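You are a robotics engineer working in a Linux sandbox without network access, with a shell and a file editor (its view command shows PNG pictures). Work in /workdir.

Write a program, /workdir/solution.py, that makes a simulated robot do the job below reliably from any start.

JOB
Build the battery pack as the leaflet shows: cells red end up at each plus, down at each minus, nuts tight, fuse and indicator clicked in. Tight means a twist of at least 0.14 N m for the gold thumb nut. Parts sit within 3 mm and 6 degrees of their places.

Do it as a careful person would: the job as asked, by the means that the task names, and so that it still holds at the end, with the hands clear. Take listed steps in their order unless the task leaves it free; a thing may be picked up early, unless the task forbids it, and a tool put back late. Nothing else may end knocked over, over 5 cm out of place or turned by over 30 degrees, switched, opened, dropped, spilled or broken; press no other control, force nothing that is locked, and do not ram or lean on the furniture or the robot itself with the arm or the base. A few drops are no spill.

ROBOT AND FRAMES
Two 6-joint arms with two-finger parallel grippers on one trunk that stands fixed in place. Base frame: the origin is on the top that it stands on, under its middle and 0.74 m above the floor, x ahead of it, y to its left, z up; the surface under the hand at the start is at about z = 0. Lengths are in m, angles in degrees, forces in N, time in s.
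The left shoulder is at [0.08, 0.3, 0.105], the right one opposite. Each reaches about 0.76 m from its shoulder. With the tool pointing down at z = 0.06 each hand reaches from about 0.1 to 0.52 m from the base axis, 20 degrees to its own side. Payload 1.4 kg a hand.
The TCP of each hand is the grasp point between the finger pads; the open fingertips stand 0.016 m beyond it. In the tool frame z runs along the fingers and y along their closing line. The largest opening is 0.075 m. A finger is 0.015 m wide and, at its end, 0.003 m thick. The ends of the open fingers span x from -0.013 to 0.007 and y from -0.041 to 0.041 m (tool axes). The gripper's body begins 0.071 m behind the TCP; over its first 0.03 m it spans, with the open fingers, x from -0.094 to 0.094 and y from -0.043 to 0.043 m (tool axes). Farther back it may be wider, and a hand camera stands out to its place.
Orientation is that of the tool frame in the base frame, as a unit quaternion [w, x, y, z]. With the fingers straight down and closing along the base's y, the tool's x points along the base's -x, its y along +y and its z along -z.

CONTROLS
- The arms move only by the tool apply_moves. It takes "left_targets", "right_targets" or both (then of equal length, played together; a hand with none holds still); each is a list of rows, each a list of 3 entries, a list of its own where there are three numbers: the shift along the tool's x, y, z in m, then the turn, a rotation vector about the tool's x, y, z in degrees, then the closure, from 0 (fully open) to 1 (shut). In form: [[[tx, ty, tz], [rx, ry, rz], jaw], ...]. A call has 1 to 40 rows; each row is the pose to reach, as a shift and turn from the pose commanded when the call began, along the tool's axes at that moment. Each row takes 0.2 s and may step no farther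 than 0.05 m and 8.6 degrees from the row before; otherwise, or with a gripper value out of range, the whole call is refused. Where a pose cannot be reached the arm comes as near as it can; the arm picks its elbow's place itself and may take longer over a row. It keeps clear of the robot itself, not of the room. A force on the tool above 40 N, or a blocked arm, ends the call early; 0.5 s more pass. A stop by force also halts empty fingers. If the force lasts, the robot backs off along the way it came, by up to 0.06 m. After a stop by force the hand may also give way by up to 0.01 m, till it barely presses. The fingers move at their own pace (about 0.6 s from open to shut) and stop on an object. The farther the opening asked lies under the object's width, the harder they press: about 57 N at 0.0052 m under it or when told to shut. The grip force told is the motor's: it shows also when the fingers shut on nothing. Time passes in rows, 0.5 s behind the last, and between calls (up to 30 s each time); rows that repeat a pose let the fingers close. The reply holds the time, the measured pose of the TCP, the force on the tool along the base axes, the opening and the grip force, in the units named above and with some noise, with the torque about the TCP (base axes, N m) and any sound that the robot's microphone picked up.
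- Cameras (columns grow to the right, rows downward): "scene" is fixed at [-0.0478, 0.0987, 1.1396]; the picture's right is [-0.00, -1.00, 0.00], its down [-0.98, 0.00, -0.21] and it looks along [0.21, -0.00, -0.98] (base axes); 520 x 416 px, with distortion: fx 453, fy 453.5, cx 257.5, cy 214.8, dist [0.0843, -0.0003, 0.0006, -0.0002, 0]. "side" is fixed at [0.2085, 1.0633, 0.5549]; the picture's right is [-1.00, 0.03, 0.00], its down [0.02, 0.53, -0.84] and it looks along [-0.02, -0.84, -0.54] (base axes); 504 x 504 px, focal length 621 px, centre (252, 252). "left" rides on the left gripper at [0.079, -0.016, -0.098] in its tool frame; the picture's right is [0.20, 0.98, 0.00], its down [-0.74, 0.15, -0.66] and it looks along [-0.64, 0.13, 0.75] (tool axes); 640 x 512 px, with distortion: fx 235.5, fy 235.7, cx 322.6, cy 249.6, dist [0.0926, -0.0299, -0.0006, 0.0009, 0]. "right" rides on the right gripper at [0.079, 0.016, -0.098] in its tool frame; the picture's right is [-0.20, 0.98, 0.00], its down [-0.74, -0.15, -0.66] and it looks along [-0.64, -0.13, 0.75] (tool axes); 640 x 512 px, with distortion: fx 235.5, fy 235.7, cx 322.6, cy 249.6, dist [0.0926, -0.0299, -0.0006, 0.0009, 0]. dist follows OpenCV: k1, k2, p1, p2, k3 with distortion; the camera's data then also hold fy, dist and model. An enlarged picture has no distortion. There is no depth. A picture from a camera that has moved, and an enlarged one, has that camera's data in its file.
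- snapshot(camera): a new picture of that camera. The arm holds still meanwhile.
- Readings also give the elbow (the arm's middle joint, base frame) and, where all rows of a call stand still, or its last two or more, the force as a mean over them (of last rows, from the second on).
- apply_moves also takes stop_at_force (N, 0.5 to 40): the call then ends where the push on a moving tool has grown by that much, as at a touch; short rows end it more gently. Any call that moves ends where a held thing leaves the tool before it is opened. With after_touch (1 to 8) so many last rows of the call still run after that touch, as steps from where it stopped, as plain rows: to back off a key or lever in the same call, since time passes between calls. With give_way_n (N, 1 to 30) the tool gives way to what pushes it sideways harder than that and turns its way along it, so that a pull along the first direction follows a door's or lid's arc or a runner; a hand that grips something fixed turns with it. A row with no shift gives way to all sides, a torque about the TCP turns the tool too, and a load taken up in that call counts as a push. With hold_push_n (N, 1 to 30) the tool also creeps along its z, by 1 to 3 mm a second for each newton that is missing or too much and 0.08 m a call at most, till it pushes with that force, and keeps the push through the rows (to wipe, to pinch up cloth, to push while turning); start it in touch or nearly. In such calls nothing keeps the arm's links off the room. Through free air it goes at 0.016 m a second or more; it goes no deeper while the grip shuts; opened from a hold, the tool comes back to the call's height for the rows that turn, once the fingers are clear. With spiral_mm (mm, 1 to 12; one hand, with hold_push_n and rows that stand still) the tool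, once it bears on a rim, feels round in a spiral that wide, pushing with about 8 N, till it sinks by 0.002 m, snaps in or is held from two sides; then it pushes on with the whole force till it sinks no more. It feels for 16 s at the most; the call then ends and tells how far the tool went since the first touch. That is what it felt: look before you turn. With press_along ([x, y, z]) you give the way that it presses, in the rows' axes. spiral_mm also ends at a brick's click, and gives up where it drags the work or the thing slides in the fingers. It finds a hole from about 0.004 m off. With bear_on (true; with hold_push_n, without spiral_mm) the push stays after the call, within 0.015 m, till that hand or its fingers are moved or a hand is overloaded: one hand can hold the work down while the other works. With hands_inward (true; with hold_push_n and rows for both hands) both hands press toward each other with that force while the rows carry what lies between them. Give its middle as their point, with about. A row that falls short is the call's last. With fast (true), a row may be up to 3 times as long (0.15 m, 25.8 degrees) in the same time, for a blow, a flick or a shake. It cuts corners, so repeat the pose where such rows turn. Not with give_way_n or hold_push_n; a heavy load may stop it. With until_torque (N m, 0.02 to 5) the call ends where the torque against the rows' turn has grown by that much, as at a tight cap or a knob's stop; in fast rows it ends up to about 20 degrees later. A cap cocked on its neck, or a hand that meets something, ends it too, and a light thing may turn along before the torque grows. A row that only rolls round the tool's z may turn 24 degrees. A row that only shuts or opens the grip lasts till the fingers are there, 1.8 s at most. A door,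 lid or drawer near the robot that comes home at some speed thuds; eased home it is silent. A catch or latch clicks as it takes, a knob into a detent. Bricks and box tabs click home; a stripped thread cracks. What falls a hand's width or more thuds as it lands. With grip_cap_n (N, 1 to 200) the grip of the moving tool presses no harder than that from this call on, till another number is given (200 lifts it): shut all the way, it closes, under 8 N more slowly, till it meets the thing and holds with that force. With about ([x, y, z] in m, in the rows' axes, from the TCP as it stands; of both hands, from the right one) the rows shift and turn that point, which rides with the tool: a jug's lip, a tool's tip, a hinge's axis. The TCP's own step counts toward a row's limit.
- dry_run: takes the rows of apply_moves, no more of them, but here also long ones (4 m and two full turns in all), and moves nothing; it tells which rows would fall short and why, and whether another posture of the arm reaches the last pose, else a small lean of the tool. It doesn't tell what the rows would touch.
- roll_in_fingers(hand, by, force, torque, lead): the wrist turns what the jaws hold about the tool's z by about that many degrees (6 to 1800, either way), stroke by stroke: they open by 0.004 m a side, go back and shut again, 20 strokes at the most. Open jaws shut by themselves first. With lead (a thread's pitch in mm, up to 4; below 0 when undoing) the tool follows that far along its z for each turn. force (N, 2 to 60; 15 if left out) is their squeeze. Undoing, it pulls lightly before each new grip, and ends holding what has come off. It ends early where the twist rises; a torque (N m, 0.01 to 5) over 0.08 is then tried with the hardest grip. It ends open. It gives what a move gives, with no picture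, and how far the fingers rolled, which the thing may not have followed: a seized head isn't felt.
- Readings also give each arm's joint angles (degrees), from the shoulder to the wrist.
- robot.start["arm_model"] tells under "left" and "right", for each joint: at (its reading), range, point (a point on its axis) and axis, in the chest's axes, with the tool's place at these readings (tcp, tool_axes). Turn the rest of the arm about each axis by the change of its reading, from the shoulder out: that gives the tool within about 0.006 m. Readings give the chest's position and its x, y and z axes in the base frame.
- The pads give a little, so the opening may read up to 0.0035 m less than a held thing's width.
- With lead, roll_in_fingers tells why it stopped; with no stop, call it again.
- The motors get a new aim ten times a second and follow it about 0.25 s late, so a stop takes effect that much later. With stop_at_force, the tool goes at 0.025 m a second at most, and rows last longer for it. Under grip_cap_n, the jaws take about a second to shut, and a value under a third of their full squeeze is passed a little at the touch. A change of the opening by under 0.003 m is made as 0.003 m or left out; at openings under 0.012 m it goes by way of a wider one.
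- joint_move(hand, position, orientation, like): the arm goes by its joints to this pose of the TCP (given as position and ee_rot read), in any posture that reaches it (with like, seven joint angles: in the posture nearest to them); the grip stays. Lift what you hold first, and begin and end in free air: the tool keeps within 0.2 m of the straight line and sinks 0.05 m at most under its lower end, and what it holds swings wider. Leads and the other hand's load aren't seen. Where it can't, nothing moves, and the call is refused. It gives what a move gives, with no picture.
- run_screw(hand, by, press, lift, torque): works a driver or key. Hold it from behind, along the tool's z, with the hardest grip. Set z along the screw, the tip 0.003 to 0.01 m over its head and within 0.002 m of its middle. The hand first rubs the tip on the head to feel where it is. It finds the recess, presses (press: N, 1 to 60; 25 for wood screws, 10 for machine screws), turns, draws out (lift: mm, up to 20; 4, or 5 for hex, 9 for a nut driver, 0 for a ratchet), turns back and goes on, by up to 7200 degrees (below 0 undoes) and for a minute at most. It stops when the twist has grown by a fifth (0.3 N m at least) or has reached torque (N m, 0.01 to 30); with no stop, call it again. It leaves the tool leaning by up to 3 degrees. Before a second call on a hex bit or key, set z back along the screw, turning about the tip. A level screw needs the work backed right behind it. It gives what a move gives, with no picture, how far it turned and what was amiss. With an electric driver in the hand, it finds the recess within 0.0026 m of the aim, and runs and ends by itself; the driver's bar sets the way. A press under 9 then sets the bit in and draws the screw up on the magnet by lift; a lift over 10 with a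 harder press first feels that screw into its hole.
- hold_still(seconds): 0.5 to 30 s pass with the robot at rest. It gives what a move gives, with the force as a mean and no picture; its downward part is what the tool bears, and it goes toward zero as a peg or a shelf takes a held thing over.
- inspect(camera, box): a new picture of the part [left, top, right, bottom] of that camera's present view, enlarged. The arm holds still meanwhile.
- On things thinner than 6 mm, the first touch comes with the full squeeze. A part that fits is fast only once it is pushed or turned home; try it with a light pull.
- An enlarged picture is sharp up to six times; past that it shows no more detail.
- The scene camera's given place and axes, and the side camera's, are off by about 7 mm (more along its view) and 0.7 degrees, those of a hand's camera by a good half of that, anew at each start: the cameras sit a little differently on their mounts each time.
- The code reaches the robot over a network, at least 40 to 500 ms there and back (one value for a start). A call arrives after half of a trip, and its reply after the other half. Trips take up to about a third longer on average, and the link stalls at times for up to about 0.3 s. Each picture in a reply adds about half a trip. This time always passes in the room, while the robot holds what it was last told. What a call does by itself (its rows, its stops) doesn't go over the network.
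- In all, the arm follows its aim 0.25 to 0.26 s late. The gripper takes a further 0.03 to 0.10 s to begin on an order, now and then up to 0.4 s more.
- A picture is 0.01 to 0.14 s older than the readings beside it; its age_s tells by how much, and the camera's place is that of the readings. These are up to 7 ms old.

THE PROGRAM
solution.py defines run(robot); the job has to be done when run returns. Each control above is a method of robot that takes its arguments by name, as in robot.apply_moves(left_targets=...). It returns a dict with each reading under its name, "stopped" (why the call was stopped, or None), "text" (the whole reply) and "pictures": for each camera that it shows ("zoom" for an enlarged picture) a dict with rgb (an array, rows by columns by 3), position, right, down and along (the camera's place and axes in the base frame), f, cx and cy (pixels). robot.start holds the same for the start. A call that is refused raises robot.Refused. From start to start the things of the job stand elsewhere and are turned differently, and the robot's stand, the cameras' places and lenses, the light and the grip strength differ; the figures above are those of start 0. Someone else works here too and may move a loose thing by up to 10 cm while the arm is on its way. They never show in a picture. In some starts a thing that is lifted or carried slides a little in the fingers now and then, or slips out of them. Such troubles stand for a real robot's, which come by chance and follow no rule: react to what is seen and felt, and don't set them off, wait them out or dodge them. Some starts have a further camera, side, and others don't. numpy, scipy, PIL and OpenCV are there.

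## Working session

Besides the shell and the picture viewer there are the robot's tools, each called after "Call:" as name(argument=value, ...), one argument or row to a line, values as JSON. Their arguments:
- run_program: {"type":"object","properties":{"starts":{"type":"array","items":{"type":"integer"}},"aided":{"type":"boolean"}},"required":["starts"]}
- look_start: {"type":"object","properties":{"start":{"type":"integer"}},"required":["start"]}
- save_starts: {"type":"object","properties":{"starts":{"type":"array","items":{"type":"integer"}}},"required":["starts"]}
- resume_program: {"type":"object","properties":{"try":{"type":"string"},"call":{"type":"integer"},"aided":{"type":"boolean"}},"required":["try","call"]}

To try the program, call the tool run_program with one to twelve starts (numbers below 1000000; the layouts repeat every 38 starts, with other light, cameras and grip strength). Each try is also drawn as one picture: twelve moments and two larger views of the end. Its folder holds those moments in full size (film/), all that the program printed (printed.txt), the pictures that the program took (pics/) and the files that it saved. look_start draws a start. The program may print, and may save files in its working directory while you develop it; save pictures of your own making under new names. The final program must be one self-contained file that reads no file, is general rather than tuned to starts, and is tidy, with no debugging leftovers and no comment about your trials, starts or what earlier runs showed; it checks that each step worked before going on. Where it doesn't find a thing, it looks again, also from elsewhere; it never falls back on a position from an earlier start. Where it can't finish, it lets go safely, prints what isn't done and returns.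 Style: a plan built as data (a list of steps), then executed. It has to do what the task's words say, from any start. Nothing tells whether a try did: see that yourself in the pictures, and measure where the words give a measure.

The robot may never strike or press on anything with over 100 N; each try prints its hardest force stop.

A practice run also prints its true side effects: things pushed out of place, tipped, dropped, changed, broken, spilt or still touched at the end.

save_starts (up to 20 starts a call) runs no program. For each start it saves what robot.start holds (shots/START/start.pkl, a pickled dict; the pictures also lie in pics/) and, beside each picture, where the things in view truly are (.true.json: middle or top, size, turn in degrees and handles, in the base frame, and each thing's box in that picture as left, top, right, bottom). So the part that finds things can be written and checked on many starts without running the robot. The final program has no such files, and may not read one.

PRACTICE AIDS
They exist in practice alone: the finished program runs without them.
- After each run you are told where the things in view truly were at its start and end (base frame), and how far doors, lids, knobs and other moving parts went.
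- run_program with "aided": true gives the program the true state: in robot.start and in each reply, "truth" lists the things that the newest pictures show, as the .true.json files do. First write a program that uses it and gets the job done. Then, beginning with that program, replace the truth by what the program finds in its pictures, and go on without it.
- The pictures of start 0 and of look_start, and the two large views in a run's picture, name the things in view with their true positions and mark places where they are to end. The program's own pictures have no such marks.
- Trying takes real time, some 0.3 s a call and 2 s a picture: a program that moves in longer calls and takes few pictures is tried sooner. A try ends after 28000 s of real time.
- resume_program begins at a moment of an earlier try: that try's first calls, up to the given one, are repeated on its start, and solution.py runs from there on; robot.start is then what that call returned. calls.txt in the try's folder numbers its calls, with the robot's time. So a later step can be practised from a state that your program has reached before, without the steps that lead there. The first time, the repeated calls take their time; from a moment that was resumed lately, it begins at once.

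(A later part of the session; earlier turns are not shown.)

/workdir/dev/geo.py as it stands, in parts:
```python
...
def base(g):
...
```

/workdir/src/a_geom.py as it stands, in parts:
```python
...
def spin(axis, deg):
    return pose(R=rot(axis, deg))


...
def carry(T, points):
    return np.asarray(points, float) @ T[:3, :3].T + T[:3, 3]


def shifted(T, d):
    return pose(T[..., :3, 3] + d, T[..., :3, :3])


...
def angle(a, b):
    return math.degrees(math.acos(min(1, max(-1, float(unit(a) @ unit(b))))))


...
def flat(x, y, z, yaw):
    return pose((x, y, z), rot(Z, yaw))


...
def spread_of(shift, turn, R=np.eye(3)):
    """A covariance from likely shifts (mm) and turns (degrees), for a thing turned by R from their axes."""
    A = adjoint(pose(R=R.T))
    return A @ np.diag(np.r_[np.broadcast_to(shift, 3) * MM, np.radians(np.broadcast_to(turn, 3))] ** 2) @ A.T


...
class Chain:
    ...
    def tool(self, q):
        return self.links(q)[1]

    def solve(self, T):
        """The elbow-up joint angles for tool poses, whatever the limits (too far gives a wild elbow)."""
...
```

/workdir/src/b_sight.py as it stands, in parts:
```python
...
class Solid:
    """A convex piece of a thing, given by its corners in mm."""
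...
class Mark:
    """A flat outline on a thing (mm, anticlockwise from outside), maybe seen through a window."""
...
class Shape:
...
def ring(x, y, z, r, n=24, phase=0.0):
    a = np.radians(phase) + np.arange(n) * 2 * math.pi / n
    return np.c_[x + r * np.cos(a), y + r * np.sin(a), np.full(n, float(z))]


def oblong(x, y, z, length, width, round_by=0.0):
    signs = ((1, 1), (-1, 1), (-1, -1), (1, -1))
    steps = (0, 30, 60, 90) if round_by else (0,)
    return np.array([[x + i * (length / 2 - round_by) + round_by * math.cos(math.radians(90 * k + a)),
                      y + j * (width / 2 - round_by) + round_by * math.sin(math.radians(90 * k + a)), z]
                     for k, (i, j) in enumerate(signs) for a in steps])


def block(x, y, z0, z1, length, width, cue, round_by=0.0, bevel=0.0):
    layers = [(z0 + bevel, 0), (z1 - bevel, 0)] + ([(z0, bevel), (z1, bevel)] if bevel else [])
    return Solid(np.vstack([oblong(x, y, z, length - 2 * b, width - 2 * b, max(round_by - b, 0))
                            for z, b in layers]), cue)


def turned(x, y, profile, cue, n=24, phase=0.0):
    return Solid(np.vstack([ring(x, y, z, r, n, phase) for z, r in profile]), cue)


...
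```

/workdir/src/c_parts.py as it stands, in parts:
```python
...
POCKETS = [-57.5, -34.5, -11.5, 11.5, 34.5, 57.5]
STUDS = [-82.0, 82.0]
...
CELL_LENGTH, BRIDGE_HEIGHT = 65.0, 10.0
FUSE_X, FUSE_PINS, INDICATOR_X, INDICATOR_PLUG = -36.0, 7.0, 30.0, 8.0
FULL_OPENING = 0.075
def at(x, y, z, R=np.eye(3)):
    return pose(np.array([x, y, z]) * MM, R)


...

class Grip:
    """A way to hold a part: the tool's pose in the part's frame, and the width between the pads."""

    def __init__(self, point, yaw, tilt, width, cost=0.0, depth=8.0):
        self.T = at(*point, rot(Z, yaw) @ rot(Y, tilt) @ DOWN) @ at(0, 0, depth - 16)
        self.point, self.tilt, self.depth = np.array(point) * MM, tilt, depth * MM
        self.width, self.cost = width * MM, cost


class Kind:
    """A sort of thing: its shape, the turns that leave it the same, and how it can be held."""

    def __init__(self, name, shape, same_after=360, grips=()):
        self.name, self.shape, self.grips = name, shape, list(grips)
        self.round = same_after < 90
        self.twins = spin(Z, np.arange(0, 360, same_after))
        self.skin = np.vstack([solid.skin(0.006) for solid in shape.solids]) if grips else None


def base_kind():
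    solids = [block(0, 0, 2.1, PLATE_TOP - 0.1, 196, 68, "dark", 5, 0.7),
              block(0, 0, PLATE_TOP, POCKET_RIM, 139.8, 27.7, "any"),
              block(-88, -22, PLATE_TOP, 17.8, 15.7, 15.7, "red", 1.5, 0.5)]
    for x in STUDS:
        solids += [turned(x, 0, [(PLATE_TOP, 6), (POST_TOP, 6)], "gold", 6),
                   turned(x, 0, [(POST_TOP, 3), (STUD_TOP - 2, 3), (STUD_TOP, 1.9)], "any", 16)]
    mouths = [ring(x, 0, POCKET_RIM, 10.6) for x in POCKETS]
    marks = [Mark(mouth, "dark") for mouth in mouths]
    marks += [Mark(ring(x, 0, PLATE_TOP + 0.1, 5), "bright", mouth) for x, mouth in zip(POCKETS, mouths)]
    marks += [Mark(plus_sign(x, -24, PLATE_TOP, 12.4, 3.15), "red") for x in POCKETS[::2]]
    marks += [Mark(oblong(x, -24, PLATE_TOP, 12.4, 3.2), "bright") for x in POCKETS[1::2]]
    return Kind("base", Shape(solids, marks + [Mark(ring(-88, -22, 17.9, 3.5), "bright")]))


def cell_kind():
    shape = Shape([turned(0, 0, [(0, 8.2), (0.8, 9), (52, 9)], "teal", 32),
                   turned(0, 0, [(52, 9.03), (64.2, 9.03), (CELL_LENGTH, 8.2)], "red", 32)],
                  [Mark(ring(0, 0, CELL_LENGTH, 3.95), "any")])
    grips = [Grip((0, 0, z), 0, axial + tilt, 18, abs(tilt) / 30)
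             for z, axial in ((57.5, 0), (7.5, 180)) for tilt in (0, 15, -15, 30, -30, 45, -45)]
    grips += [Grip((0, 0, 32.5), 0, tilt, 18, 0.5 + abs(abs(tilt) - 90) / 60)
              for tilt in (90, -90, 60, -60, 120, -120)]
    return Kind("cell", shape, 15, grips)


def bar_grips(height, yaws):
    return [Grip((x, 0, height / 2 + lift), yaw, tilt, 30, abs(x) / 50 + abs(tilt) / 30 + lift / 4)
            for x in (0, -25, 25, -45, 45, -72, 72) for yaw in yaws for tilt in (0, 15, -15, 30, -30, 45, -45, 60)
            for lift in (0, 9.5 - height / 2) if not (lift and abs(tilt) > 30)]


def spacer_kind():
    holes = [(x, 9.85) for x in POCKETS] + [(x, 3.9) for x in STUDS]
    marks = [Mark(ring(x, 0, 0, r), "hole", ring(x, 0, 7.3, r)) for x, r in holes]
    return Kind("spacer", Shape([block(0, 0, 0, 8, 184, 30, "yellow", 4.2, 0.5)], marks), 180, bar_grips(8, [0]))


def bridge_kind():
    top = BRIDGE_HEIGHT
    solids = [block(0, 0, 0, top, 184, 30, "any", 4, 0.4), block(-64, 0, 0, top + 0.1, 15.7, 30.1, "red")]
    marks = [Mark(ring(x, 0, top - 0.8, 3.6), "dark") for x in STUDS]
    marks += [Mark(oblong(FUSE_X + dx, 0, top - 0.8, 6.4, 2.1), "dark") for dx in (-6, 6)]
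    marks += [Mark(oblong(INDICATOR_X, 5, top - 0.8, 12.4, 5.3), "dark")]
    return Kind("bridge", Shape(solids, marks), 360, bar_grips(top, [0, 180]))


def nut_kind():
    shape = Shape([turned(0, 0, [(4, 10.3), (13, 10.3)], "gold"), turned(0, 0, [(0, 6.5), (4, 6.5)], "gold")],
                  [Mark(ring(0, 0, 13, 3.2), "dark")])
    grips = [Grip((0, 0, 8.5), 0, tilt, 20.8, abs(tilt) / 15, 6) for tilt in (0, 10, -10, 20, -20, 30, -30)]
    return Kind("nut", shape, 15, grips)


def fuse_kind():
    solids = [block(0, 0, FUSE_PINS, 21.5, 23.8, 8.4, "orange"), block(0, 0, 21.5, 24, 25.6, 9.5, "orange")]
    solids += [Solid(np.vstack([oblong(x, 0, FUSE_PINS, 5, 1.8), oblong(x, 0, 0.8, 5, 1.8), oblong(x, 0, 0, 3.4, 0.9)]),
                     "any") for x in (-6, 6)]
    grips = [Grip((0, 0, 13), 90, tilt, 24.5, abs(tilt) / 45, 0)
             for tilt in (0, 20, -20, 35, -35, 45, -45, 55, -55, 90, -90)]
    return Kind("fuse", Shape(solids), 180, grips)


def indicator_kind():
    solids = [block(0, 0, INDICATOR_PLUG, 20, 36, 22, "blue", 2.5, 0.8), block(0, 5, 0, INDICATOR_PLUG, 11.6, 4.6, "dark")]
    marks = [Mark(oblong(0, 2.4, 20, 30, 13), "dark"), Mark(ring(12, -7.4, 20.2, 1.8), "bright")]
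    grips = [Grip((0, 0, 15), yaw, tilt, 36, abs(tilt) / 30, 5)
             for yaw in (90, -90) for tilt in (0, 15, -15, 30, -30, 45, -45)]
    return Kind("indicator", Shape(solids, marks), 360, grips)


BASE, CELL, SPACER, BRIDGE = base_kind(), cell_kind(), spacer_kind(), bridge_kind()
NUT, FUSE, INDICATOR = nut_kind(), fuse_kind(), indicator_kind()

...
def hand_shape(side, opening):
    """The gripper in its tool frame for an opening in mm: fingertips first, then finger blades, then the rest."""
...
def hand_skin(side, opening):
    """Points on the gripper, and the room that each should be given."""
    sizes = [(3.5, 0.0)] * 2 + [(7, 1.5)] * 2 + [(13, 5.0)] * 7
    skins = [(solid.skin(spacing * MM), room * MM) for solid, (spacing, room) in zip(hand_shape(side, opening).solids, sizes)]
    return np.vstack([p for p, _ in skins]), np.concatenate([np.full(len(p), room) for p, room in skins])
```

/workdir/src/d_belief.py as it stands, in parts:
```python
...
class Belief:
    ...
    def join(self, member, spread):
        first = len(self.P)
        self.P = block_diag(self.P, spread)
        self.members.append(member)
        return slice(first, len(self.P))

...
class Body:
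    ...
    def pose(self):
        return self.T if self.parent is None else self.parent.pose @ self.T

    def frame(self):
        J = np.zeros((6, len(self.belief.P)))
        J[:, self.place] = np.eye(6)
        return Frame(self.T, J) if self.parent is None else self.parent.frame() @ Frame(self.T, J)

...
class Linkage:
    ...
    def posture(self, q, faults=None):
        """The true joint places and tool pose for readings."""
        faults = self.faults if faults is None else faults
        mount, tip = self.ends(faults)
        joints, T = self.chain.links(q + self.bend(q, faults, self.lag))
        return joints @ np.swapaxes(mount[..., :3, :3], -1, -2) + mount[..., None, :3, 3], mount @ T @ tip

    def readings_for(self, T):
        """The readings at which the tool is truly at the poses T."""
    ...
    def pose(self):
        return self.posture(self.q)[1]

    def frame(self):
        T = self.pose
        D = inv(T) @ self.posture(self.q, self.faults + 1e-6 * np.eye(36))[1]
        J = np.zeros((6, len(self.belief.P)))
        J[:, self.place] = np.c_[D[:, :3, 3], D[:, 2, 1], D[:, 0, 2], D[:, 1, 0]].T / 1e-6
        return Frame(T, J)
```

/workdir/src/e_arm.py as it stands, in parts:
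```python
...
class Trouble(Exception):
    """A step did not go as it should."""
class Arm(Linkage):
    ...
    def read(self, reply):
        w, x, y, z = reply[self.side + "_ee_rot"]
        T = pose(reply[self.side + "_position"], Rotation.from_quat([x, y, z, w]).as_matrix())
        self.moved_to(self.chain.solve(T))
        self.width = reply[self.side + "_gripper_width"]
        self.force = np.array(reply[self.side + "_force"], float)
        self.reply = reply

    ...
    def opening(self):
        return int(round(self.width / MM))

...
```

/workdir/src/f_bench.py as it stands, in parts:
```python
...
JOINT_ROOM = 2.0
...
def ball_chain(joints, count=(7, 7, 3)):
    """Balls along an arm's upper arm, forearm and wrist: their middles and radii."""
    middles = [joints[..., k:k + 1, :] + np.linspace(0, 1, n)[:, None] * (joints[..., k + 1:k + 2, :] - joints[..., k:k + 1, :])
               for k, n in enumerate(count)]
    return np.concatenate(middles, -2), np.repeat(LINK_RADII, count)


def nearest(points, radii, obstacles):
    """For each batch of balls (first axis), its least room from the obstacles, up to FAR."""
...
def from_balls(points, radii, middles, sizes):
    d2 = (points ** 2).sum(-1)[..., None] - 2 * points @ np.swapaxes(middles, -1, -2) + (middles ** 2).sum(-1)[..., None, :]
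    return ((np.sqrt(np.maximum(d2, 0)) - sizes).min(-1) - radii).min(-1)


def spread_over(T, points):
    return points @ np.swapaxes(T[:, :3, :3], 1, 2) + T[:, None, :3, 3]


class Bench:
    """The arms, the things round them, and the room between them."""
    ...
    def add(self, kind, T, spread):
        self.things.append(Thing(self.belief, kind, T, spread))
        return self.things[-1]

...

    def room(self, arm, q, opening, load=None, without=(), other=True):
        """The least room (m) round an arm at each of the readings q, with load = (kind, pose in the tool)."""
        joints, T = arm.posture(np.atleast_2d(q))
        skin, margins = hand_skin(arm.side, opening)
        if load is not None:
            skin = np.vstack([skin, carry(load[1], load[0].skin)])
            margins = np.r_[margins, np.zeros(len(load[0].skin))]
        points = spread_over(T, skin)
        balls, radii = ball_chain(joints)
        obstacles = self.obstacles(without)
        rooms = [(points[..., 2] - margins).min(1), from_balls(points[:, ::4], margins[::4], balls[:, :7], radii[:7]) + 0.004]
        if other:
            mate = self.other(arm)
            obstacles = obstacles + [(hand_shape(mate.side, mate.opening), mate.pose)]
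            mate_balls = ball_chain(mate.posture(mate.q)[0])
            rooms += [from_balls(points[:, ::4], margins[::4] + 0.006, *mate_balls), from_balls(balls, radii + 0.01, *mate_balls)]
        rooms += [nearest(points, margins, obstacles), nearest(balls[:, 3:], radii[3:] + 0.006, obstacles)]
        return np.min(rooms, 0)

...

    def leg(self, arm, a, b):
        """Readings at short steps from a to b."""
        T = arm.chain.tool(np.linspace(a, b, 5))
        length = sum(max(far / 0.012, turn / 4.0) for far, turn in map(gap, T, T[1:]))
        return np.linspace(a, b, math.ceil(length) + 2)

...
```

```bash
cd /workdir; python3 - <<'E'
import re
p='src/c_parts.py'; s=open(p).read()
s=s.replace("-36.0, 7.0, 30.0, 8.0","-36.0, 7.0, 30.0, 6.0")
old=s[s.index("class Grip:"):s.index("def base_kind")]
new='''class Grip:
    """A way to hold a part: the tool's pose in the part's frame, and the width between the pads."""

    def __init__(self, T, width, depth, cost=0.0):
        self.T, self.width, self.depth, self.cost = T, width, depth, cost


def pinch(point, yaw, tilt, width, cost=0.0, depth=8.0):
    """The grip at a point of a part, with the fingertips so deep beyond it."""
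    return Grip(at(*point, rot(Z, yaw) @ rot(Y, tilt) @ DOWN) @ at(0, 0, depth - 16), width * MM, depth * MM, cost)


class Kind:
    """A sort of thing: its shape, the turns that leave it the same, how it can be held and how it can lie."""

    def __init__(self, name, shape, same_after=360, grips=(), lying=((X, 0),)):
        self.name, self.shape, self.grips = name, shape, list(grips)
        self.round = same_after < 90
        self.twins = spin(Z, np.arange(0, 360, same_after))
        self.skin = np.vstack([solid.skin(0.006) for solid in shape.solids]) if grips else None
        self.rests = []
        for axis, deg in lying:
            R = rot(axis, deg)
            self.rests.append(pose(-np.r_[(R @ shape.middle)[:2], (shape.corners @ R[2]).min()], R))


'''
s=s.replace(old,new)
s=s.replace("Grip((","pinch((")
s=s.replace('''    return Kind("cell", shape, 15, grips)''','''    return Kind("cell", shape, 15, grips, [(X, 0), (X, 180), (X, 90)])''')
old=s[s.index("def bar_grips"):s.index("def spacer_kind")]
new='''def bar_grips(yaws, tilts):
    return [pinch((x, 0, 5.5), yaw, tilt, 30, abs(x) / 50 + abs(90 - abs(90 - abs(tilt))) / 30, 4.0 - 2.5 * abs(math.sin(math.radians(tilt))))
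            for x in (0, -25, 25, -45, 45, -72, 72) for yaw in yaws for tilt in tilts]


BAR_TILTS = (0, 15, -15, 30, -30, 45, -45, 60)


'''
s=s.replace(old,new)
s=s.replace('''    return Kind("spacer", Shape([block(0, 0, 0, 8, 184, 30, "yellow", 4.2, 0.5)], marks), 180, bar_grips(8, [0]))''',
'''    return Kind("spacer", Shape([block(0, 0, 0, 8, 184, 30, "yellow", 4.2, 0.5)], marks), 180, bar_grips([0], BAR_TILTS))''')
s=s.replace('''    return Kind("bridge", Shape(solids, marks), 360, bar_grips(top, [0, 180]))''',
'''    grips = bar_grips([0, 180], BAR_TILTS + (180, 150, -150))
    return Kind("bridge", Shape(solids, marks), 360, grips, [(X, 0), (X, 180)])''')
old=s[s.index("def nut_kind"):s.index("def fuse_kind")]
new='''def nut_kind():
    shape = Shape([turned(0, 0, [(4.5, 10.26), (13, 10.26)], "gold"), turned(0, 0, [(0, 6.5), (4.5, 6.5)], "gold")],
                  [Mark(ring(0, 0, 13, 4.0), "dark")])
    grips = [pinch((0, 0, 8.5), 0, axial + tilt, 20.8, abs(tilt) / 15, 5 - abs(tilt) / 15)
             for axial in (0, 180) for tilt in (0, 10, -10, 20, -20, 30, -30, 45, -45)]
    grips += [pinch((0, 0, 8.5), 0, tilt, 20.8, 4, 2) for tilt in (65, -65, 90, -90, 115, -115)]
    return Kind("nut", shape, 15, grips, [(X, 0), (X, 180), (X, 90), (X, 50)])


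'''
s=s.replace(old,new)
s=s.replace('''    return Kind("fuse", Shape(solids), 180, grips)''','''    return Kind("fuse", Shape(solids), 180, grips, [(X, 88), (Y, 90), (X, 180)])''')
old=s[s.index("def indicator_kind"):s.index("BASE, CELL")]
new='''def indicator_kind():
    plug = Solid(np.vstack([oblong(0, 5, INDICATOR_PLUG, 12, 4.9), oblong(0, 5, 0.8, 12, 4.9), oblong(0, 5, 0, 11, 4)]), "dark")
    solids = [block(0, 0, INDICATOR_PLUG + 0.2, 20, 36, 21.9, "blue", 2, 0.6), plug]
    marks = [Mark(oblong(0, 2.2, 20.2, 30, 13), "dark"), Mark(ring(12, -7.4, 20.6, 2.0), "bright")]
    grips = [pinch((0, 0, 14), yaw, tilt, 36, abs(90 - abs(90 - abs(tilt))) / 30, 5 - 3 * abs(math.sin(math.radians(tilt))))
             for yaw in (90, -90) for tilt in (0, 15, -15, 30, -30, 45, -45, 60, -60, 90, -90, 135, -135, 180)]
    return Kind("indicator", Shape(solids, marks), 360, grips, [(X, 23), (X, 180), (X, 90), (X, -90)])


'''
s=s.replace(old,new)
open(p,'w').write(s)

p='src/f_bench.py'; s=open(p).read()
old=s[s.index("    def room(self"):s.index("    def leg(")]
new='''    def room(self, arm, q, opening, obstacles, load=None, mate=None):
        """The least room (m) round an arm at each of the readings q.

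        load is the kind and pose of a part in its tool, mate the other arm's readings and opening."""
        joints, T = arm.posture(np.atleast_2d(q))
        skin, margins = hand_skin(arm.side, opening)
        if load is not None:
            skin = np.vstack([skin, carry(load[1], load[0].skin)])
            margins = np.r_[margins, np.zeros(len(load[0].skin))]
        points = spread_over(T, skin)
        balls, radii = ball_chain(joints)
        rooms = [(points[..., 2] - margins).min(1), from_balls(points[:, ::4], margins[::4], balls[:, :7], radii[:7]) + 0.004]
        if mate is not None:
            other = self.other(arm)
            its_joints, its_tool = other.posture(mate[0])
            obstacles = obstacles + [(hand_shape(other.side, mate[1]), its_tool)]
            its_balls = ball_chain(its_joints)
            rooms += [from_balls(points[:, ::4], margins[::4] + 0.006, *its_balls), from_balls(balls, radii + 0.01, *its_balls)]
        rooms += [nearest(points, margins, obstacles), nearest(balls[:, 3:], radii[3:] + 0.006, obstacles)]
        return np.min(rooms, 0)

    def own_room(self, arm, q, opening):
        load = None if arm.held is None else (arm.held.kind, arm.held.T)
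        other = self.other(arm)
        return self.room(arm, q, opening, self.obstacles([arm.held]), load, (other.q, other.opening))

'''
s=s.replace(old,new)
open(p,'w').write(s)
E
cat > src/h_plan.py <<'E'
import heapq
import itertools

from g_eyes import *

# ------------------------------------------------- which hand holds it how

JAW_SPARE = 0.016
HOVER, AIR_BACK = 0.035, 0.04
EXCHANGE_COST = 5.0


def in_mm(length):
    return int(round(length / MM))


def strain(room):
    """The cost of coming so near a joint's limit (degrees)."""
    return np.where(room > JOINT_ROOM, np.maximum(9 - room, 0) ** 2 / 25 + 0.2 / (1 + np.abs(room) / 10), np.inf)


def crowding(room):
    """The cost of having so little room (m)."""
    return np.where(room > -0.0012, (np.maximum(0.005 - room, 0) / 0.003) ** 2, np.inf)


def backed(T, way):
    return T @ pose((0, 0, -way))


def raised(T, way):
    return shifted(T, way * Z)


class Hold:
    """An arm's grip on a part that is at a place; grasp is the tool's pose in the part's frame."""

    def __init__(self, arm, grip, place, twin, cost):
        self.arm, self.grip, self.place, self.twin, self.cost = arm, grip, place, twin, cost
        self.grasp = twin @ grip.T
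        self.tool = place @ self.grasp
        self.opening = grip.width + JAW_SPARE


class Planner:
    """Finds the holds by which a part gets from where it is to its seat, changing hands or grips if it must."""

    def __init__(self, bench, thing, free_spots):
        self.bench, self.thing, self.kind = bench, thing, thing.kind
        self.obstacles = bench.obstacles([thing])
        self.free_spots = free_spots
        self.banks, self.tables = {}, {}

    def strains(self, arm, grip, places, away, way):
        """For each place and twin of the part, the strain of holding it there and going so far away."""
        tools = places[:, None] @ self.kind.twins @ grip.T
        cost = np.full(tools.shape[:2], np.inf)
        near = arm.chain.room(arm.chain.solve(tools)) > -7
        if near.any():
            q = arm.readings_for(np.stack([tools[near], away(tools[near], way)]))
            cost[near] = strain(arm.chain.room(q).min(0)) + np.abs(q[0, :, 5]) / 600
        return cost

    def crowded(self, hold, lift):
        """The cost of the want of room to take a part up from a place, or to put it there."""
        arm, room = hold.arm, self.bench.room
        q = arm.readings_for(np.array([raised(hold.tool, h) for h in (0, 0.012, 0.026, lift)]))
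        least = room(arm, q, in_mm(hold.opening), self.obstacles + [(self.kind.shape, hold.place)]).min()
        if least > -0.0012:
            least = min(least, room(arm, q[:1], in_mm(hold.grip.width), self.obstacles)[0],
                        room(arm, q[-1:], in_mm(hold.grip.width), self.obstacles, (self.kind, inv(hold.grasp)))[0] + 0.003)
        return float(crowding(least))

    def hold_at(self, arm, grip, place, lift):
        """The best of an arm's holds with one grip at a place."""
        cost = self.strains(arm, grip, place[None], raised, lift)[0]
        best = None
        for k in np.argsort(cost):
            if cost[k] >= (best.cost if best else np.inf):
                break
            hold = Hold(arm, grip, place, self.kind.twins[k], cost[k])
            hold.cost += self.crowded(hold, lift)
            if hold.cost < (best.cost if best else np.inf):
                best = hold
        return best

    def bank(self, where):
        """Places at which the part may change hands."""
        if where not in self.banks:
            rng = self.bench.rng
            if where == "air":
                count = 12000 // len(self.kind.twins) + 600
                middles = rng.uniform([0.16, -0.14, 0.11], [0.42, 0.14, 0.26], (count, 3))
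                places = pose(middles, Rotation.random(count, rng).as_matrix()) @ pose(-self.kind.shape.middle)
            else:
                rest = min(self.kind.rests, key=lambda rest: angle(rest[2, :3], self.thing.pose[2, :3]))
                if self.kind is CELL and abs(rest[2, 2]) < 0.5:
                    rest = self.kind.rests[0]
                yaws = [0] if self.kind.round else range(0, 360 // len(self.kind.twins), 20)
                places = np.array([flat(x, y, 0, yaw) @ rest for x, y in self.free_spots(self.kind) for yaw in yaws])
            self.banks[where] = places.reshape(-1, 4, 4)
        return self.banks[where]

    def table(self, where, arm, grip):
        key = (where, arm, grip)
        if key not in self.tables:
            away, way = (backed, AIR_BACK) if where == "air" else (raised, HOVER)
            self.tables[key] = self.strains(arm, grip, self.bank(where), away, way)
        return self.tables[key]

    def on_table(self, giver, taker):
        """The holds for standing the part on a free spot and taking it anew."""
        cost = self.table("table", *giver).min(1, initial=np.inf) + self.table("table", *taker).min(1, initial=np.inf)
        best = (np.inf, None, None)
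        for k in np.argsort(cost)[:6]:
            if cost[k] + 0.3 < best[0]:
                put = self.hold_at(*giver, self.bank("table")[k], HOVER)
                take = put and self.hold_at(*taker, self.bank("table")[k], HOVER)
                if take and put.cost + take.cost < best[0]:
                    best = (put.cost + take.cost, put, take)
        return best

    def hands_apart(self, giver, taker):
        """For each twin of the taker's grip, the cost of the want of room between the hands and round the part."""
        (first, held), (second, grip) = giver, taker
        tools = self.kind.twins @ grip.T
        least = np.inf
        for shut, wide in ((held.width, grip.width + JAW_SPARE), (held.width + JAW_SPARE, grip.width)):
            skin, margins = hand_skin(second.side, in_mm(wide))
            others = [(hand_shape(first.side, in_mm(shut)), held.T)] + [(self.kind.shape, pose())] * (wide > grip.width)
            least = np.minimum(least, nearest(spread_over(tools, skin), margins, others) - 0.002)
        return crowding(least)

    def in_air(self, giver, taker):
        """The holds for passing the part from hand to hand."""
        best = (np.inf, None, None)
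        apart = self.hands_apart(giver, taker)
        if np.isinf(apart).all():
            return best
        twins, count = self.kind.twins, len(self.kind.twins)
        gives, takes = self.table("air", *giver), self.table("air", *taker)
        useful = np.flatnonzero(np.isfinite(gives.min(1) + takes.min(1)))
        cost = gives[useful, :, None] + takes[useful, None, :] + apart[(np.arange(count) - np.arange(count)[:, None]) % count]
        cost += 4 * self.bank("air")[useful, 2, 3][:, None, None]
        pairs = cost.reshape(len(useful), count * count)
        for k in np.argsort(pairs.min(1))[:12]:
            i, j = divmod(pairs[k].argmin(), count)
            if pairs[k].min() + 0.3 < best[0]:
                give, take = (Hold(*side, self.bank("air")[useful[k]], twins[t], 0) for side, t in ((giver, i), (taker, j)))
                total = pairs[k].min() + self.crowded_in_air(give, take)
                best = min(best, (total, give, take), key=lambda option: option[0])
        return best

    def crowded_in_air(self, give, take):
        q = [hold.arm.readings_for(np.array([hold.tool, backed(hold.tool, AIR_BACK)])) for hold in (give, take)]
        least = np.inf
        for hold, own, mate, theirs in ((give, q[0], take, q[1]), (take, q[1], give, q[0])):
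            wide, load = in_mm(hold.opening), (self.kind, inv(hold.grasp))
            least = min(least, self.bench.room(hold.arm, own, wide, self.obstacles, load).min() - 0.012,
                        self.bench.room(hold.arm, own, wide, [], None, (theirs[0], in_mm(mate.grip.width))).min())
        return float(crowding(least))

    def chain(self, seat, lift, grips_to_seat):
        """The cheapest holds, in turn, from where the part is to the seat: taken, then given up and taken anew, then seated."""
        arms, thing = self.bench.arms, self.thing
        holder = thing.parent if isinstance(thing.parent, Arm) else None
        nodes = [(arm, grip) for arm in arms for grip in self.kind.grips]
        if holder:
            own = Grip(inv(thing.T), holder.grip.width, holder.grip.depth, holder.grip.cost)
            starts = [Hold(holder, own, thing.pose, np.eye(4), 0.0)]
        else:
            starts = [hold for hold in (self.hold_at(*node, thing.pose, HOVER) for node in nodes) if hold]
        ends = {node: self.hold_at(*node, seat, lift) for node in nodes + [(holder, own)] * 1 if node[0] and grips_to_seat(node[1])} if holder else \
               {node: self.hold_at(*node, seat, lift) for node in nodes if grips_to_seat(node[1])}
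        ends = {node: hold for node, hold in ends.items() if hold}
        if not starts or not ends:
            raise Trouble(f"no hand can {'seat' if starts else 'take'} the {self.kind.name}")
        least = min(hold.cost + node[1].cost for node, hold in ends.items())

        def to_go(node):
            return min(ends[node].cost if node in ends else np.inf, EXCHANGE_COST + least)

        order = itertools.count()
        queue = [(hold.cost + hold.grip.cost + to_go((hold.arm, hold.grip)), next(order), hold.cost + hold.grip.cost, [hold], None)
                 for hold in starts]
        heapq.heapify(queue)
        reached, tried, best = set(), 0, (np.inf, None)
        while queue and queue[0][0] + tried / 60 < best[0] and tried < 1500:
            _, _, cost, holds, coming = heapq.heappop(queue)
            node = (holds[-1].arm, holds[-1].grip)
            if coming is None and node not in reached:
                reached.add(node)
                if node in ends and cost + ends[node].cost < best[0]:
                    best = (cost + ends[node].cost, holds + [ends[node]])
                for other in nodes if len(holds) < 7 else ():
                    for way in (self.in_air,) * (other[0] is not node[0]) + (self.on_table,):
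                        rough = cost + EXCHANGE_COST + other[1].cost + 0.5
                        heapq.heappush(queue, (rough + to_go(other), next(order), cost, holds, (way, other)))
            elif coming is not None and coming[1] not in reached:
                way, other = coming
                extra, give, take = way(node, other)
                tried += 1
                if take:
                    give.in_air = way == self.in_air
                    cost += EXCHANGE_COST + other[1].cost + extra
                    heapq.heappush(queue, (cost + to_go(other), next(order), cost, holds + [give, take], None))
        self.tried = tried
        if best[1] is None:
            raise Trouble(f"no way was found to bring the {self.kind.name} to its seat")
        self.total = best[0]
        return best[1]
E
cat > dev/off.py <<'E'
import sys,pickle,time,json,os
sys.path[:0]=['/workdir/src','/workdir/dev']
from h_plan import *
np.set_printoptions(precision=2,suppress=True,linewidth=170)
KN={'pack base':BASE,'lithium cell':CELL,'spacer frame':SPACER,'contact bridge':BRIDGE,'gold thumb nut':NUT,'plug-in fuse':FUSE,'charge indicator':INDICATOR}
def truth_pose(t):
    k=KN[t['name']]; c=np.array(t['centre']); h=k.shape.corners[:,2].max()/2
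    return flat(*c,t['yaw'])@spin(X,t['tilt'])@pose((0,0,-h))
class Fake:
    def __init__(s,n): s.start=pickle.load(open(f'/workdir/shots/{n}/start.pkl','rb'))
def truth(n):
    seen={}
    for cam in('scene','side','left','right'):
        p=f'/workdir/shots/{n}/pics/000_{cam}.true.json'
        if os.path.exists(p):
            for t in json.load(open(p))['things']: seen[t['name'],tuple(t['centre'])]=t
    return list(seen.values())
def fill(b,things):
    for t in things:
        if t['name'] in KN:
            k=KN[t['name']]; T=truth_pose(t)
            b.add(k,T,spread_of((2,2,.5),(.3,.3,.01 if k.round else 1.5) if k not in(FUSE,INDICATOR) else 4,T[:3,:3]))
        elif t['name'] not in('leaflet',):
            l,w,h=np.array(t['size'])*1000
            b.furniture.append((Shape([block(0,0,-h/2,h/2,l,w,'none')]),flat(*t['centre'],t['yaw'])))
def spots_of(b):
    def f(kind):
        g=np.array([[x,y,0.004] for x in np.arange(.12,.46,.025) for y in np.arange(-.45,.6,.025)])
        r=kind.shape.radius if kind.shape.radius>.05 else 0.012
        room=nearest(g[:,None],np.array([r+0.02]),b.obstacles())
        return g[room>0.02][:,:2]
    return f
STEPS=[(CELL,at(x,0,8),.073) for x in POCKETS[::2]]+[(CELL,at(x,0,73,rot(X,180)),.073) for x in POCKETS[1::2]]+[(SPACER,at(0,0,48),.054),(BRIDGE,at(0,0,73),.03)]+[(NUT,at(x,0,88),.016) for x in STUDS]+[(FUSE,at(FUSE_X,0,76),.019),(INDICATOR,at(INDICATOR_X,0,77),.019)]
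def name(h):
    T=h.grip.T; return '%s%+d@%d'%(h.arm.side[0].upper(),round(math.degrees(math.atan2(-T[0,2]-T[1,2],-T[2,2]))),(T@[0,0,.012,1])[0 if h.grip.width==.03 else 2]*1000)
if __name__=='__main__':
  for n in map(int,sys.argv[1:]):
    b=Bench(Fake(n)); fill(b,truth(n)); base=[t for t in b.things if t.kind is BASE][0]; out=[]
    for kind,S,lift in STEPS:
        th=min((t for t in b.things if t.kind is kind and not t.fitted),key=lambda t:np.linalg.norm(t.pose[:2,3]-[.1,-.3]))
        t0=time.time(); p=Planner(b,th,spots_of(b))
        try:
            c=p.chain(base.pose@S,lift,lambda g:True)
            out.append('%s %s %.1f/%.0fs'%(kind.name[:3],name(c[0])+''.join(('~' if g.in_air else '_')+name(t) for g,t in zip(c[1:-1:2],c[2::2])),p.total,time.time()-t0))
        except Trouble as e: out.append('!!'+str(e)+' %.0fs'%(time.time()-t0))
        th.T=base.pose@S; th.fitted=True
    print(n,' | '.join(out),flush=True)
E
time python3 dev/off.py 0 7
```

```text
0 cel L-15@53 0.7/1s | cel L+0@53 0.5/1s | cel L-15@53 0.6/1s | cel R+0@53~L+150@10 7.2/2s | cel R+0@53~L+150@10 7.3/2s | cel R+0@53~L+150@10 7.4/2s | spa L+0@0 0.3/1s | bri L+0@-25 1.1/1s | nut L+0@7 0.4/2s | nut L+0@7 0.4/2s | fus L-55@15 4.7/0s | ind L+0@13 0.9/0s
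7 cel R-15@53 0.7/1s | cel R-15@53 0.6/1s | cel R-15@53 0.6/1s | cel R+0@53~L+150@10 7.2/2s | cel R+0@53~L+165@11 7.1/2s | cel R+15@53~L+165@11 7.3/2s | spa L+0@0 2.1/2s | bri L+0@0 2.1/2s | nut R+0@7 0.5/2s | nut R-10@8 1.3/2s | !!no hand can take the fuse 0s | ind L+15@13 1.9/0s
real	0m33.429s
user	0m38.676s
sys	0m0.473s
```

```bash
cd /workdir; export OMP_NUM_THREADS=1 OPENBLAS_NUM_THREADS=1; (python3 dev/off.py $(seq 0 2 37) > /tmp/o1.txt 2>&1 &  python3 dev/off.py $(seq 1 2 37) > /tmp/o2.txt 2>&1; wait); cat /tmp/o1.txt /tmp/o2.txt | sort -n | sed -E 's/cel //g; s/@[-0-9]+//g; s/\/[0-4]s//g'
```

```text
0 L-15 0.7 | L+0 0.5 | L-15 0.6 | R+0~L+150 7.2 | R+0~L+150 7.3 | R+0~L+150 7.4 | spa L+0 0.3 | bri L+0 1.1 | nut L+0 0.4 | nut L+0 0.4 | fus L-55 4.7 | ind L+0 0.9
1 R-15 0.6 | R-15 0.6 | R-15 0.7 | R+0~L+150 7.1 | R+0~L+150 7.2 | R+0~L-165 7.1 | spa L+0 2.1 | bri L+0 2.1 | nut R+0 0.4 | nut L+0 0.4 | fus L+0 0.2 | ind L+0_L+0 6.3
2 R-15 1.0 | R-30 1.1 | L-15 0.7 | R+0~L+150 7.2 | R+0~L+150 7.0 | R+0~L+165 7.3 | spa L+0 2.6 | bri L-15 2.5 | nut L+0 1.1 | nut L-30 2.6 | fus L+90~R-20 13.0 | ind L+15 1.9
3 L+0 0.4 | L+0 0.4 | L+0 0.4 | R-60~L+165 9.1 | R-60~L+165 9.0 | R-60~L+165 9.1 | spa L-30 1.3 | bri L+30_L+0 11.8/33s | nut L+0 0.4 | nut L+0 0.4 | fus L+90_L-55 13.3 | ind L+0 1.1
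4 R-15 0.7 | R-15 0.6 | R-15 0.6 | R+0~L+150 7.1 | R+0~L+150 7.1 | R+0~L+150 7.2 | spa L+0 2.1 | bri L+0 2.2 | nut R+0 0.4 | nut L+0 0.4 | fus L-55 5.8 | ind L+15 1.9
5 R+0 0.6 | R-15 0.6 | R-15 0.6 | R+0~L+150 7.2 | R+0~L+150 7.2 | R+0~L+150 7.5 | spa L-15 2.6 | bri L-15 2.7 | nut R+0 0.4 | nut R-10 1.2 | fus L-55 4.7 | ind L+15_L+15 7.7
6 R-15 0.7 | R-15 0.6 | R-15 0.6 | R+0~L+150 7.0 | R+0~L+150 7.0 | R+0~L+150 7.2 | spa L-15 2.6 | bri R+30 2.7 | nut R+20 1.9 | nut R+0 0.4 | fus L+45 4.6 | ind L-15 3.1
7 R-15 0.7 | R-15 0.6 | R-15 0.6 | R+0~L+150 7.2 | R+0~L+165 7.1 | R+15~L+165 7.3 | spa L+0 2.1 | bri L+0 2.1 | nut R+0 0.5 | nut R-10 1.3 | !!no hand can take the fuse 0s | ind L+15 1.9
8 R-15 0.7 | R+0 0.5 | R+0 0.4 | R+0_L+0~R+150 12.3 | R+0_L+0~R+150 12.4 | R+15_L+0~R+150 13.2/5s | spa R+0 0.4 | bri R+15 0.8 | nut R+0 0.5 | nut R+0 0.4 | fus R+45 4.5 | ind L+0_R+0 6.3
9 L-30 1.1 | L-30 1.1 | L-15 0.7 | R+0~L+150 7.0 | R+0~L+150 6.9 | R+0~L+150 7.2 | spa L+0 2.0 | bri L+0 2.0 | nut L+0 0.8 | nut L+0 0.4 | fus L+90~R-20 10.3 | ind L+15 1.6
10 R-30 1.2 | R-15 0.6 | R-15 0.7 | R+0~L+150 7.0 | R+0~L+150 6.9 | R+0~L+150 7.1 | spa L+0 2.0 | bri L+0 2.0 | nut L+0 0.6 | nut L+0 0.7 | fus L+45 5.2 | ind L+30 4.7
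11 R-15 0.8 | R-15 0.6 | R-15 0.6 | R+0~L+150 7.0 | R+0~L+150 6.9 | R+0~L+150 7.1 | spa L-15 2.5 | bri L-15 2.5 | nut L+0 0.6 | nut R+0 0.5 | fus L-55 4.8 | ind R+0 1.2
12 R+0 0.5 | R+0 0.5 | R+0 0.6 | R+0~L+150 7.0 | L-60~R+165 9.0 | R+0_L+0~R+165 12.3 | spa R-15 2.7 | bri L-30 2.8 | nut R+0 0.4 | nut R+0 0.5 | fus L+90~R+0 9.8 | ind R+0_R+0 6.4
13 L-30 1.1 | R-15 0.7 | R-30 1.1 | R+0~L+150 7.0 | R+0~L+150 7.0 | R+0~L+150 7.4 | spa L-15 2.6 | bri L+15 2.6 | nut R-10 1.2 | nut L+0 0.5 | fus L-55 6.1 | ind L+0 1.0
14 L-30 1.2 | L-15 0.8 | L-45 1.6 | R+0~L+150 7.3 | R+0~L+150 7.4 | R+15~L+165 7.3 | spa L+0 2.0 | bri L+0 2.1 | nut L+0 0.4 | nut L+0 0.6 | fus L-55 4.7 | ind L+0 1.1
15 R-30 1.1 | R-15 0.7 | R-15 0.6 | R+0~L+150 8.4 | R+0~L+150 8.1 | R+0~L+150 7.8 | spa L+0 2.1 | bri L+0 2.2 | nut L+10 1.4 | nut R+0 0.5 | fus L-55 4.7 | ind L+15_L-15 7.8
16 R-30 1.1 | L-15 0.6 | L+0 0.5 | R+0~L+150 7.2 | R+0~L+165 7.1 | R-15~L-165 7.1 | spa L+0 2.1 | bri L+0 2.1 | nut L+0 0.4 | nut L+0 0.4 | fus L-55 4.7 | ind R+60 4.0
17 R-45 1.6 | L-30 1.1 | L-15 0.6 | R+0~L+150 7.4 | R+0~L+150 7.5 | R+15~L+165 7.3 | spa L+0 2.0 | bri L+0 2.2 | nut L+0 0.4 | nut L+0 0.6 | fus L-55 4.7 | ind L+45_L+0 8.0
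18 R-15 0.8 | R-15 0.6 | R-15 0.6 | R+0~L+150 7.3 | R+0~L+165 7.1 | R+0~L-165 7.1 | spa L+0 2.1 | bri L+0 2.2 | nut L+0 1.0 | nut R+0 0.5 | fus L-55 4.8 | ind L+0 1.1
19 R-15 0.7 | R-15 0.6 | R+0 0.4 | R+0~L+150 7.1 | R+0~L+150 7.0 | R+0~L+150 7.0 | spa L+0 2.0 | bri L+0 2.1 | nut R+0 0.8 | nut R+0 0.5 | fus L+0 0.4 | ind L+0 4.4
20 R-30 1.1 | R-15 0.6 | R-15 0.6 | R+0~L+150 7.1 | R+0~L+165 7.0 | R+0~L-165 6.9 | spa L+0 2.0 | bri L+0 2.1 | nut R-20 1.9 | nut R+0 0.5 | fus L+90~R-20 10.5 | ind L+30_L+0 7.2
21 R-15 0.7 | R-15 0.7 | R-30 1.1 | R+0~L+150 7.0 | R+0~L+150 7.1 | R+0~L+150 7.2 | spa L+0 2.0 | bri L+0 2.1 | nut R+0 0.6 | nut L+0 0.4 | fus L-55 4.8 | ind L+15 1.8
22 L-15 0.8 | R-15 0.6 | R-15 0.6 | R+0~L+150 7.2 | R+0~L+165 7.2 | R+15~L+180 7.1 | spa L+0 2.1 | bri L+0 2.1 | nut L+0 0.5 | nut R+0 0.5 | fus L-55 7.2 | ind L+0 1.0
23 R-30 1.1 | R-15 0.6 | R-15 0.6 | R+0~L+150 7.3 | R+0~L+150 7.2 | R+0~L+150 7.4 | spa L-15 2.7 | bri L-15 2.7 | nut R+20 1.9 | nut R+0 0.4 | !!no hand can take the fuse 0s | ind R+0 1.5
24 R-30 1.4 | L-15 0.6 | R-15 0.7 | R+0~L+150 7.0 | R+15~L+150 7.5 | R+15~L+165 7.3 | spa L+0 2.0 | bri L+0 2.0 | nut L+0 0.5 | nut L+0 0.8 | fus L+0 0.3 | ind L+30 4.8
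25 R-30 1.1 | R-15 0.6 | R-15 0.6 | R+0~L+150 7.1 | R+0~L+150 7.1 | R+0~L+150 7.1 | spa L+0 2.1 | bri L+0 2.3 | nut L+0 0.4 | nut R+0 0.4 | !!no hand can take the fuse 0s | ind L+0 5.0
26 L-15 0.8 | L-15 0.6 | L-30 1.1 | R+15~L+165 7.8 | R+15~L+165 7.8 | R-30~L+180 7.3 | spa L+0 0.3 | bri L+0 0.4 | nut L+0 0.4 | nut L+0 0.4 | fus L-55 7.5 | ind L+0 0.9
27 R-15 0.7 | R-15 0.6 | R-15 0.7 | R+0~L+150 7.2 | R+0~L+165 7.0 | R+15~L+165 7.3 | spa L+0 2.1 | bri L+0 2.1 | nut R+0 0.5 | nut L+0 0.6 | fus L+90~R-20 10.4 | ind L+0 1.0
28 R+15 1.0 | R-15 0.6 | R-15 0.7 | R+0~L+150 7.0 | R+0~L+150 6.9 | R+15~L+165 7.3 | spa L+0 2.1 | bri L+0 2.2 | nut L+0 0.5 | nut L-10 1.2 | !!no hand can take the fuse 0s | ind L+15 1.7
29 R-15 0.7 | R-15 0.6 | R-15 0.6 | R+0~L+150 7.0 | R+0~L+150 7.0 | R+0~L+150 7.1 | spa L+0 2.2 | bri L+0 2.3 | nut R+0 0.4 | nut R+10 1.3 | fus L-55 4.8 | ind L+45 2.7
30 L-15 0.7 | L-15 0.6 | L-15 0.8 | R-60~L+165 9.1 | L+0_R+0~L+150 12.2 | L+0_R+0~L+150 12.4 | spa L-45 1.7 | !!no hand can take the bridge 1s | nut L+0 0.5 | nut L-20 1.9 | fus L-55 4.8 | ind L+15_L-15 7.9
31 R-15 0.7 | R-15 0.6 | R+0 0.5 | R+0~L+150 7.1 | R+0~L+150 7.0 | R+0~L+150 7.1 | spa L+0 2.0 | bri L+0 2.0 | nut R+0 0.6 | nut R+0 0.4 | !!no hand can take the fuse 0s | ind R+30_R+0 9.4
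32 L-15 0.7 | R-30 1.1 | L-15 0.7 | R+15~L+165 7.5 | R+15~L+165 7.5 | R+15~L+180 7.1 | spa L+0 2.0 | bri L+0 2.1 | nut L+0 0.4 | nut L+0 0.4 | !!no hand can take the fuse 0s | ind L+30 2.1
33 L+0 0.3 | L+0 0.4 | L+0 0.5 | R-45~L+165 8.3 | R-60~L+165 9.0 | R-60~L+165 9.1 | spa L-30 1.2 | bri L+30_L+0 11.7/21s | nut L+0 0.4 | nut L+0 0.5 | fus L-90_L+45 12.7 | ind L+0 1.1
34 R-15 0.7 | R-15 0.6 | R+0 0.6 | R+0~L+150 7.1 | R+0~L+150 7.1 | R+0~L-165 7.1 | spa R-15 2.6 | bri L+15 2.8 | nut R+0 1.0 | nut R+0 0.4 | fus L+90~R-20 13.3 | ind R+30 4.7
35 R+15 1.0 | R-15 0.6 | R-15 0.6 | R+0~L+150 7.3 | R+0~L+165 7.3 | R+15~L+180 7.3 | spa L+0 2.1 | bri L+0 2.1 | nut R+20 1.9 | nut L+0 0.4 | fus L-90~R-20 10.8 | ind L+0 0.9
36 R-15 0.6 | R-15 0.6 | R-15 0.9 | R+0~L+150 8.1 | R+0~L+165 7.6 | R+0~L+150 7.3 | spa L+0 2.1 | bri L+0 2.1 | nut R+0 0.5 | nut L+0 0.6 | fus L-90~R-20 10.8 | ind L+15 1.9
37 R-15 0.7 | R-15 0.6 | R-15 0.6 | R+0~L+150 7.1 | R+0~L+150 7.1 | R+0~L+150 7.2 | spa L+0 2.0 | bri L+0 2.1 | nut R+10 1.8 | nut R+0 0.5 | fus L-55 4.8 | ind L-15 1.7
```

```bash
cd /workdir; export OMP_NUM_THREADS=1; cat > dev/why.py <<'E'
from off import *
for n,kind in[(7,FUSE),(23,FUSE),(25,FUSE),(28,FUSE),(31,FUSE),(32,FUSE),(30,BRIDGE)]:
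    b=Bench(Fake(n)); tr=truth(n); fill(b,tr); th=[t for t in b.things if t.kind is kind][0]; p=Planner(b,th,None)
    print(n,th.pose[:3,3],'r',np.linalg.norm(th.pose[:2,3]-b.arms[0].chain.foot[:2]),'head dir',th.pose[:3,2],[(t['name'],t['centre'],t['yaw']) for t in tr if 0<np.linalg.norm(np.array(t['centre'])-th.pose[:3,3])<.1 and t['name']!='plug-in fuse'])
    res=[]
    for arm in b.arms:
      for g in kind.grips:
        for tw in kind.twins:
            h=Hold(arm,g,th.pose,tw,0); q=arm.readings_for(np.array([raised(h.tool,x) for x in(0,.012,.035)])); jr=arm.chain.room(q).min()
            if jr>-8 and h.tool[2,2]<-.3:
                r=b.room(arm,q,in_mm(h.opening),p.obstacles).min()
                if r>-.008: res.append('%s j%.1f r%.1f %s'%(name(h),jr,r*1000,q[0].round()))
    print('    '+'\n    '.join(res[:8]))
E
python3 dev/why.py
```

```text
7 [0.14 0.25 0.  ] r 0.0971364242382267 head dir [ 0.98 -0.19  0.03] [('fuse holder', [0.205, 0.225, 0.005], -90.0)]
    
23 [0.1  0.16 0.  ] r 0.14547021345042666 head dir [0.09 1.   0.03] []
    
25 [0.15 0.3  0.  ] r 0.0877338289727194 head dir [-0.96 -0.28  0.03] []
    
28 [0.17 0.33 0.  ] r 0.11305922979689541 head dir [-0.93  0.36  0.03] []
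    L+90@13 j20.1 r-4.9 [ -8. -25. 148.  58.  91. -29.]
31 [0.15 0.36 0.  ] r 0.11026033375065603 head dir [-0.78 -0.63  0.03] []
    
32 [0.19 0.36 0.  ] r 0.1410089136040671 head dir [-1.    0.09  0.03] [('fuse holder', [0.255, 0.375, 0.005], -90.0)]
    
30 [0.41 0.85 0.02] r 0.650826559076994 head dir [0. 0. 1.] [('spacer frame', [0.341, 0.84, 0.02], -84.0), ('contact bridge', [0.411, 0.848, 0.021], -84.0)]
    L+45@73 j39.2 r5.9 [-46.  55.  51.  41. 123.  40.]
```

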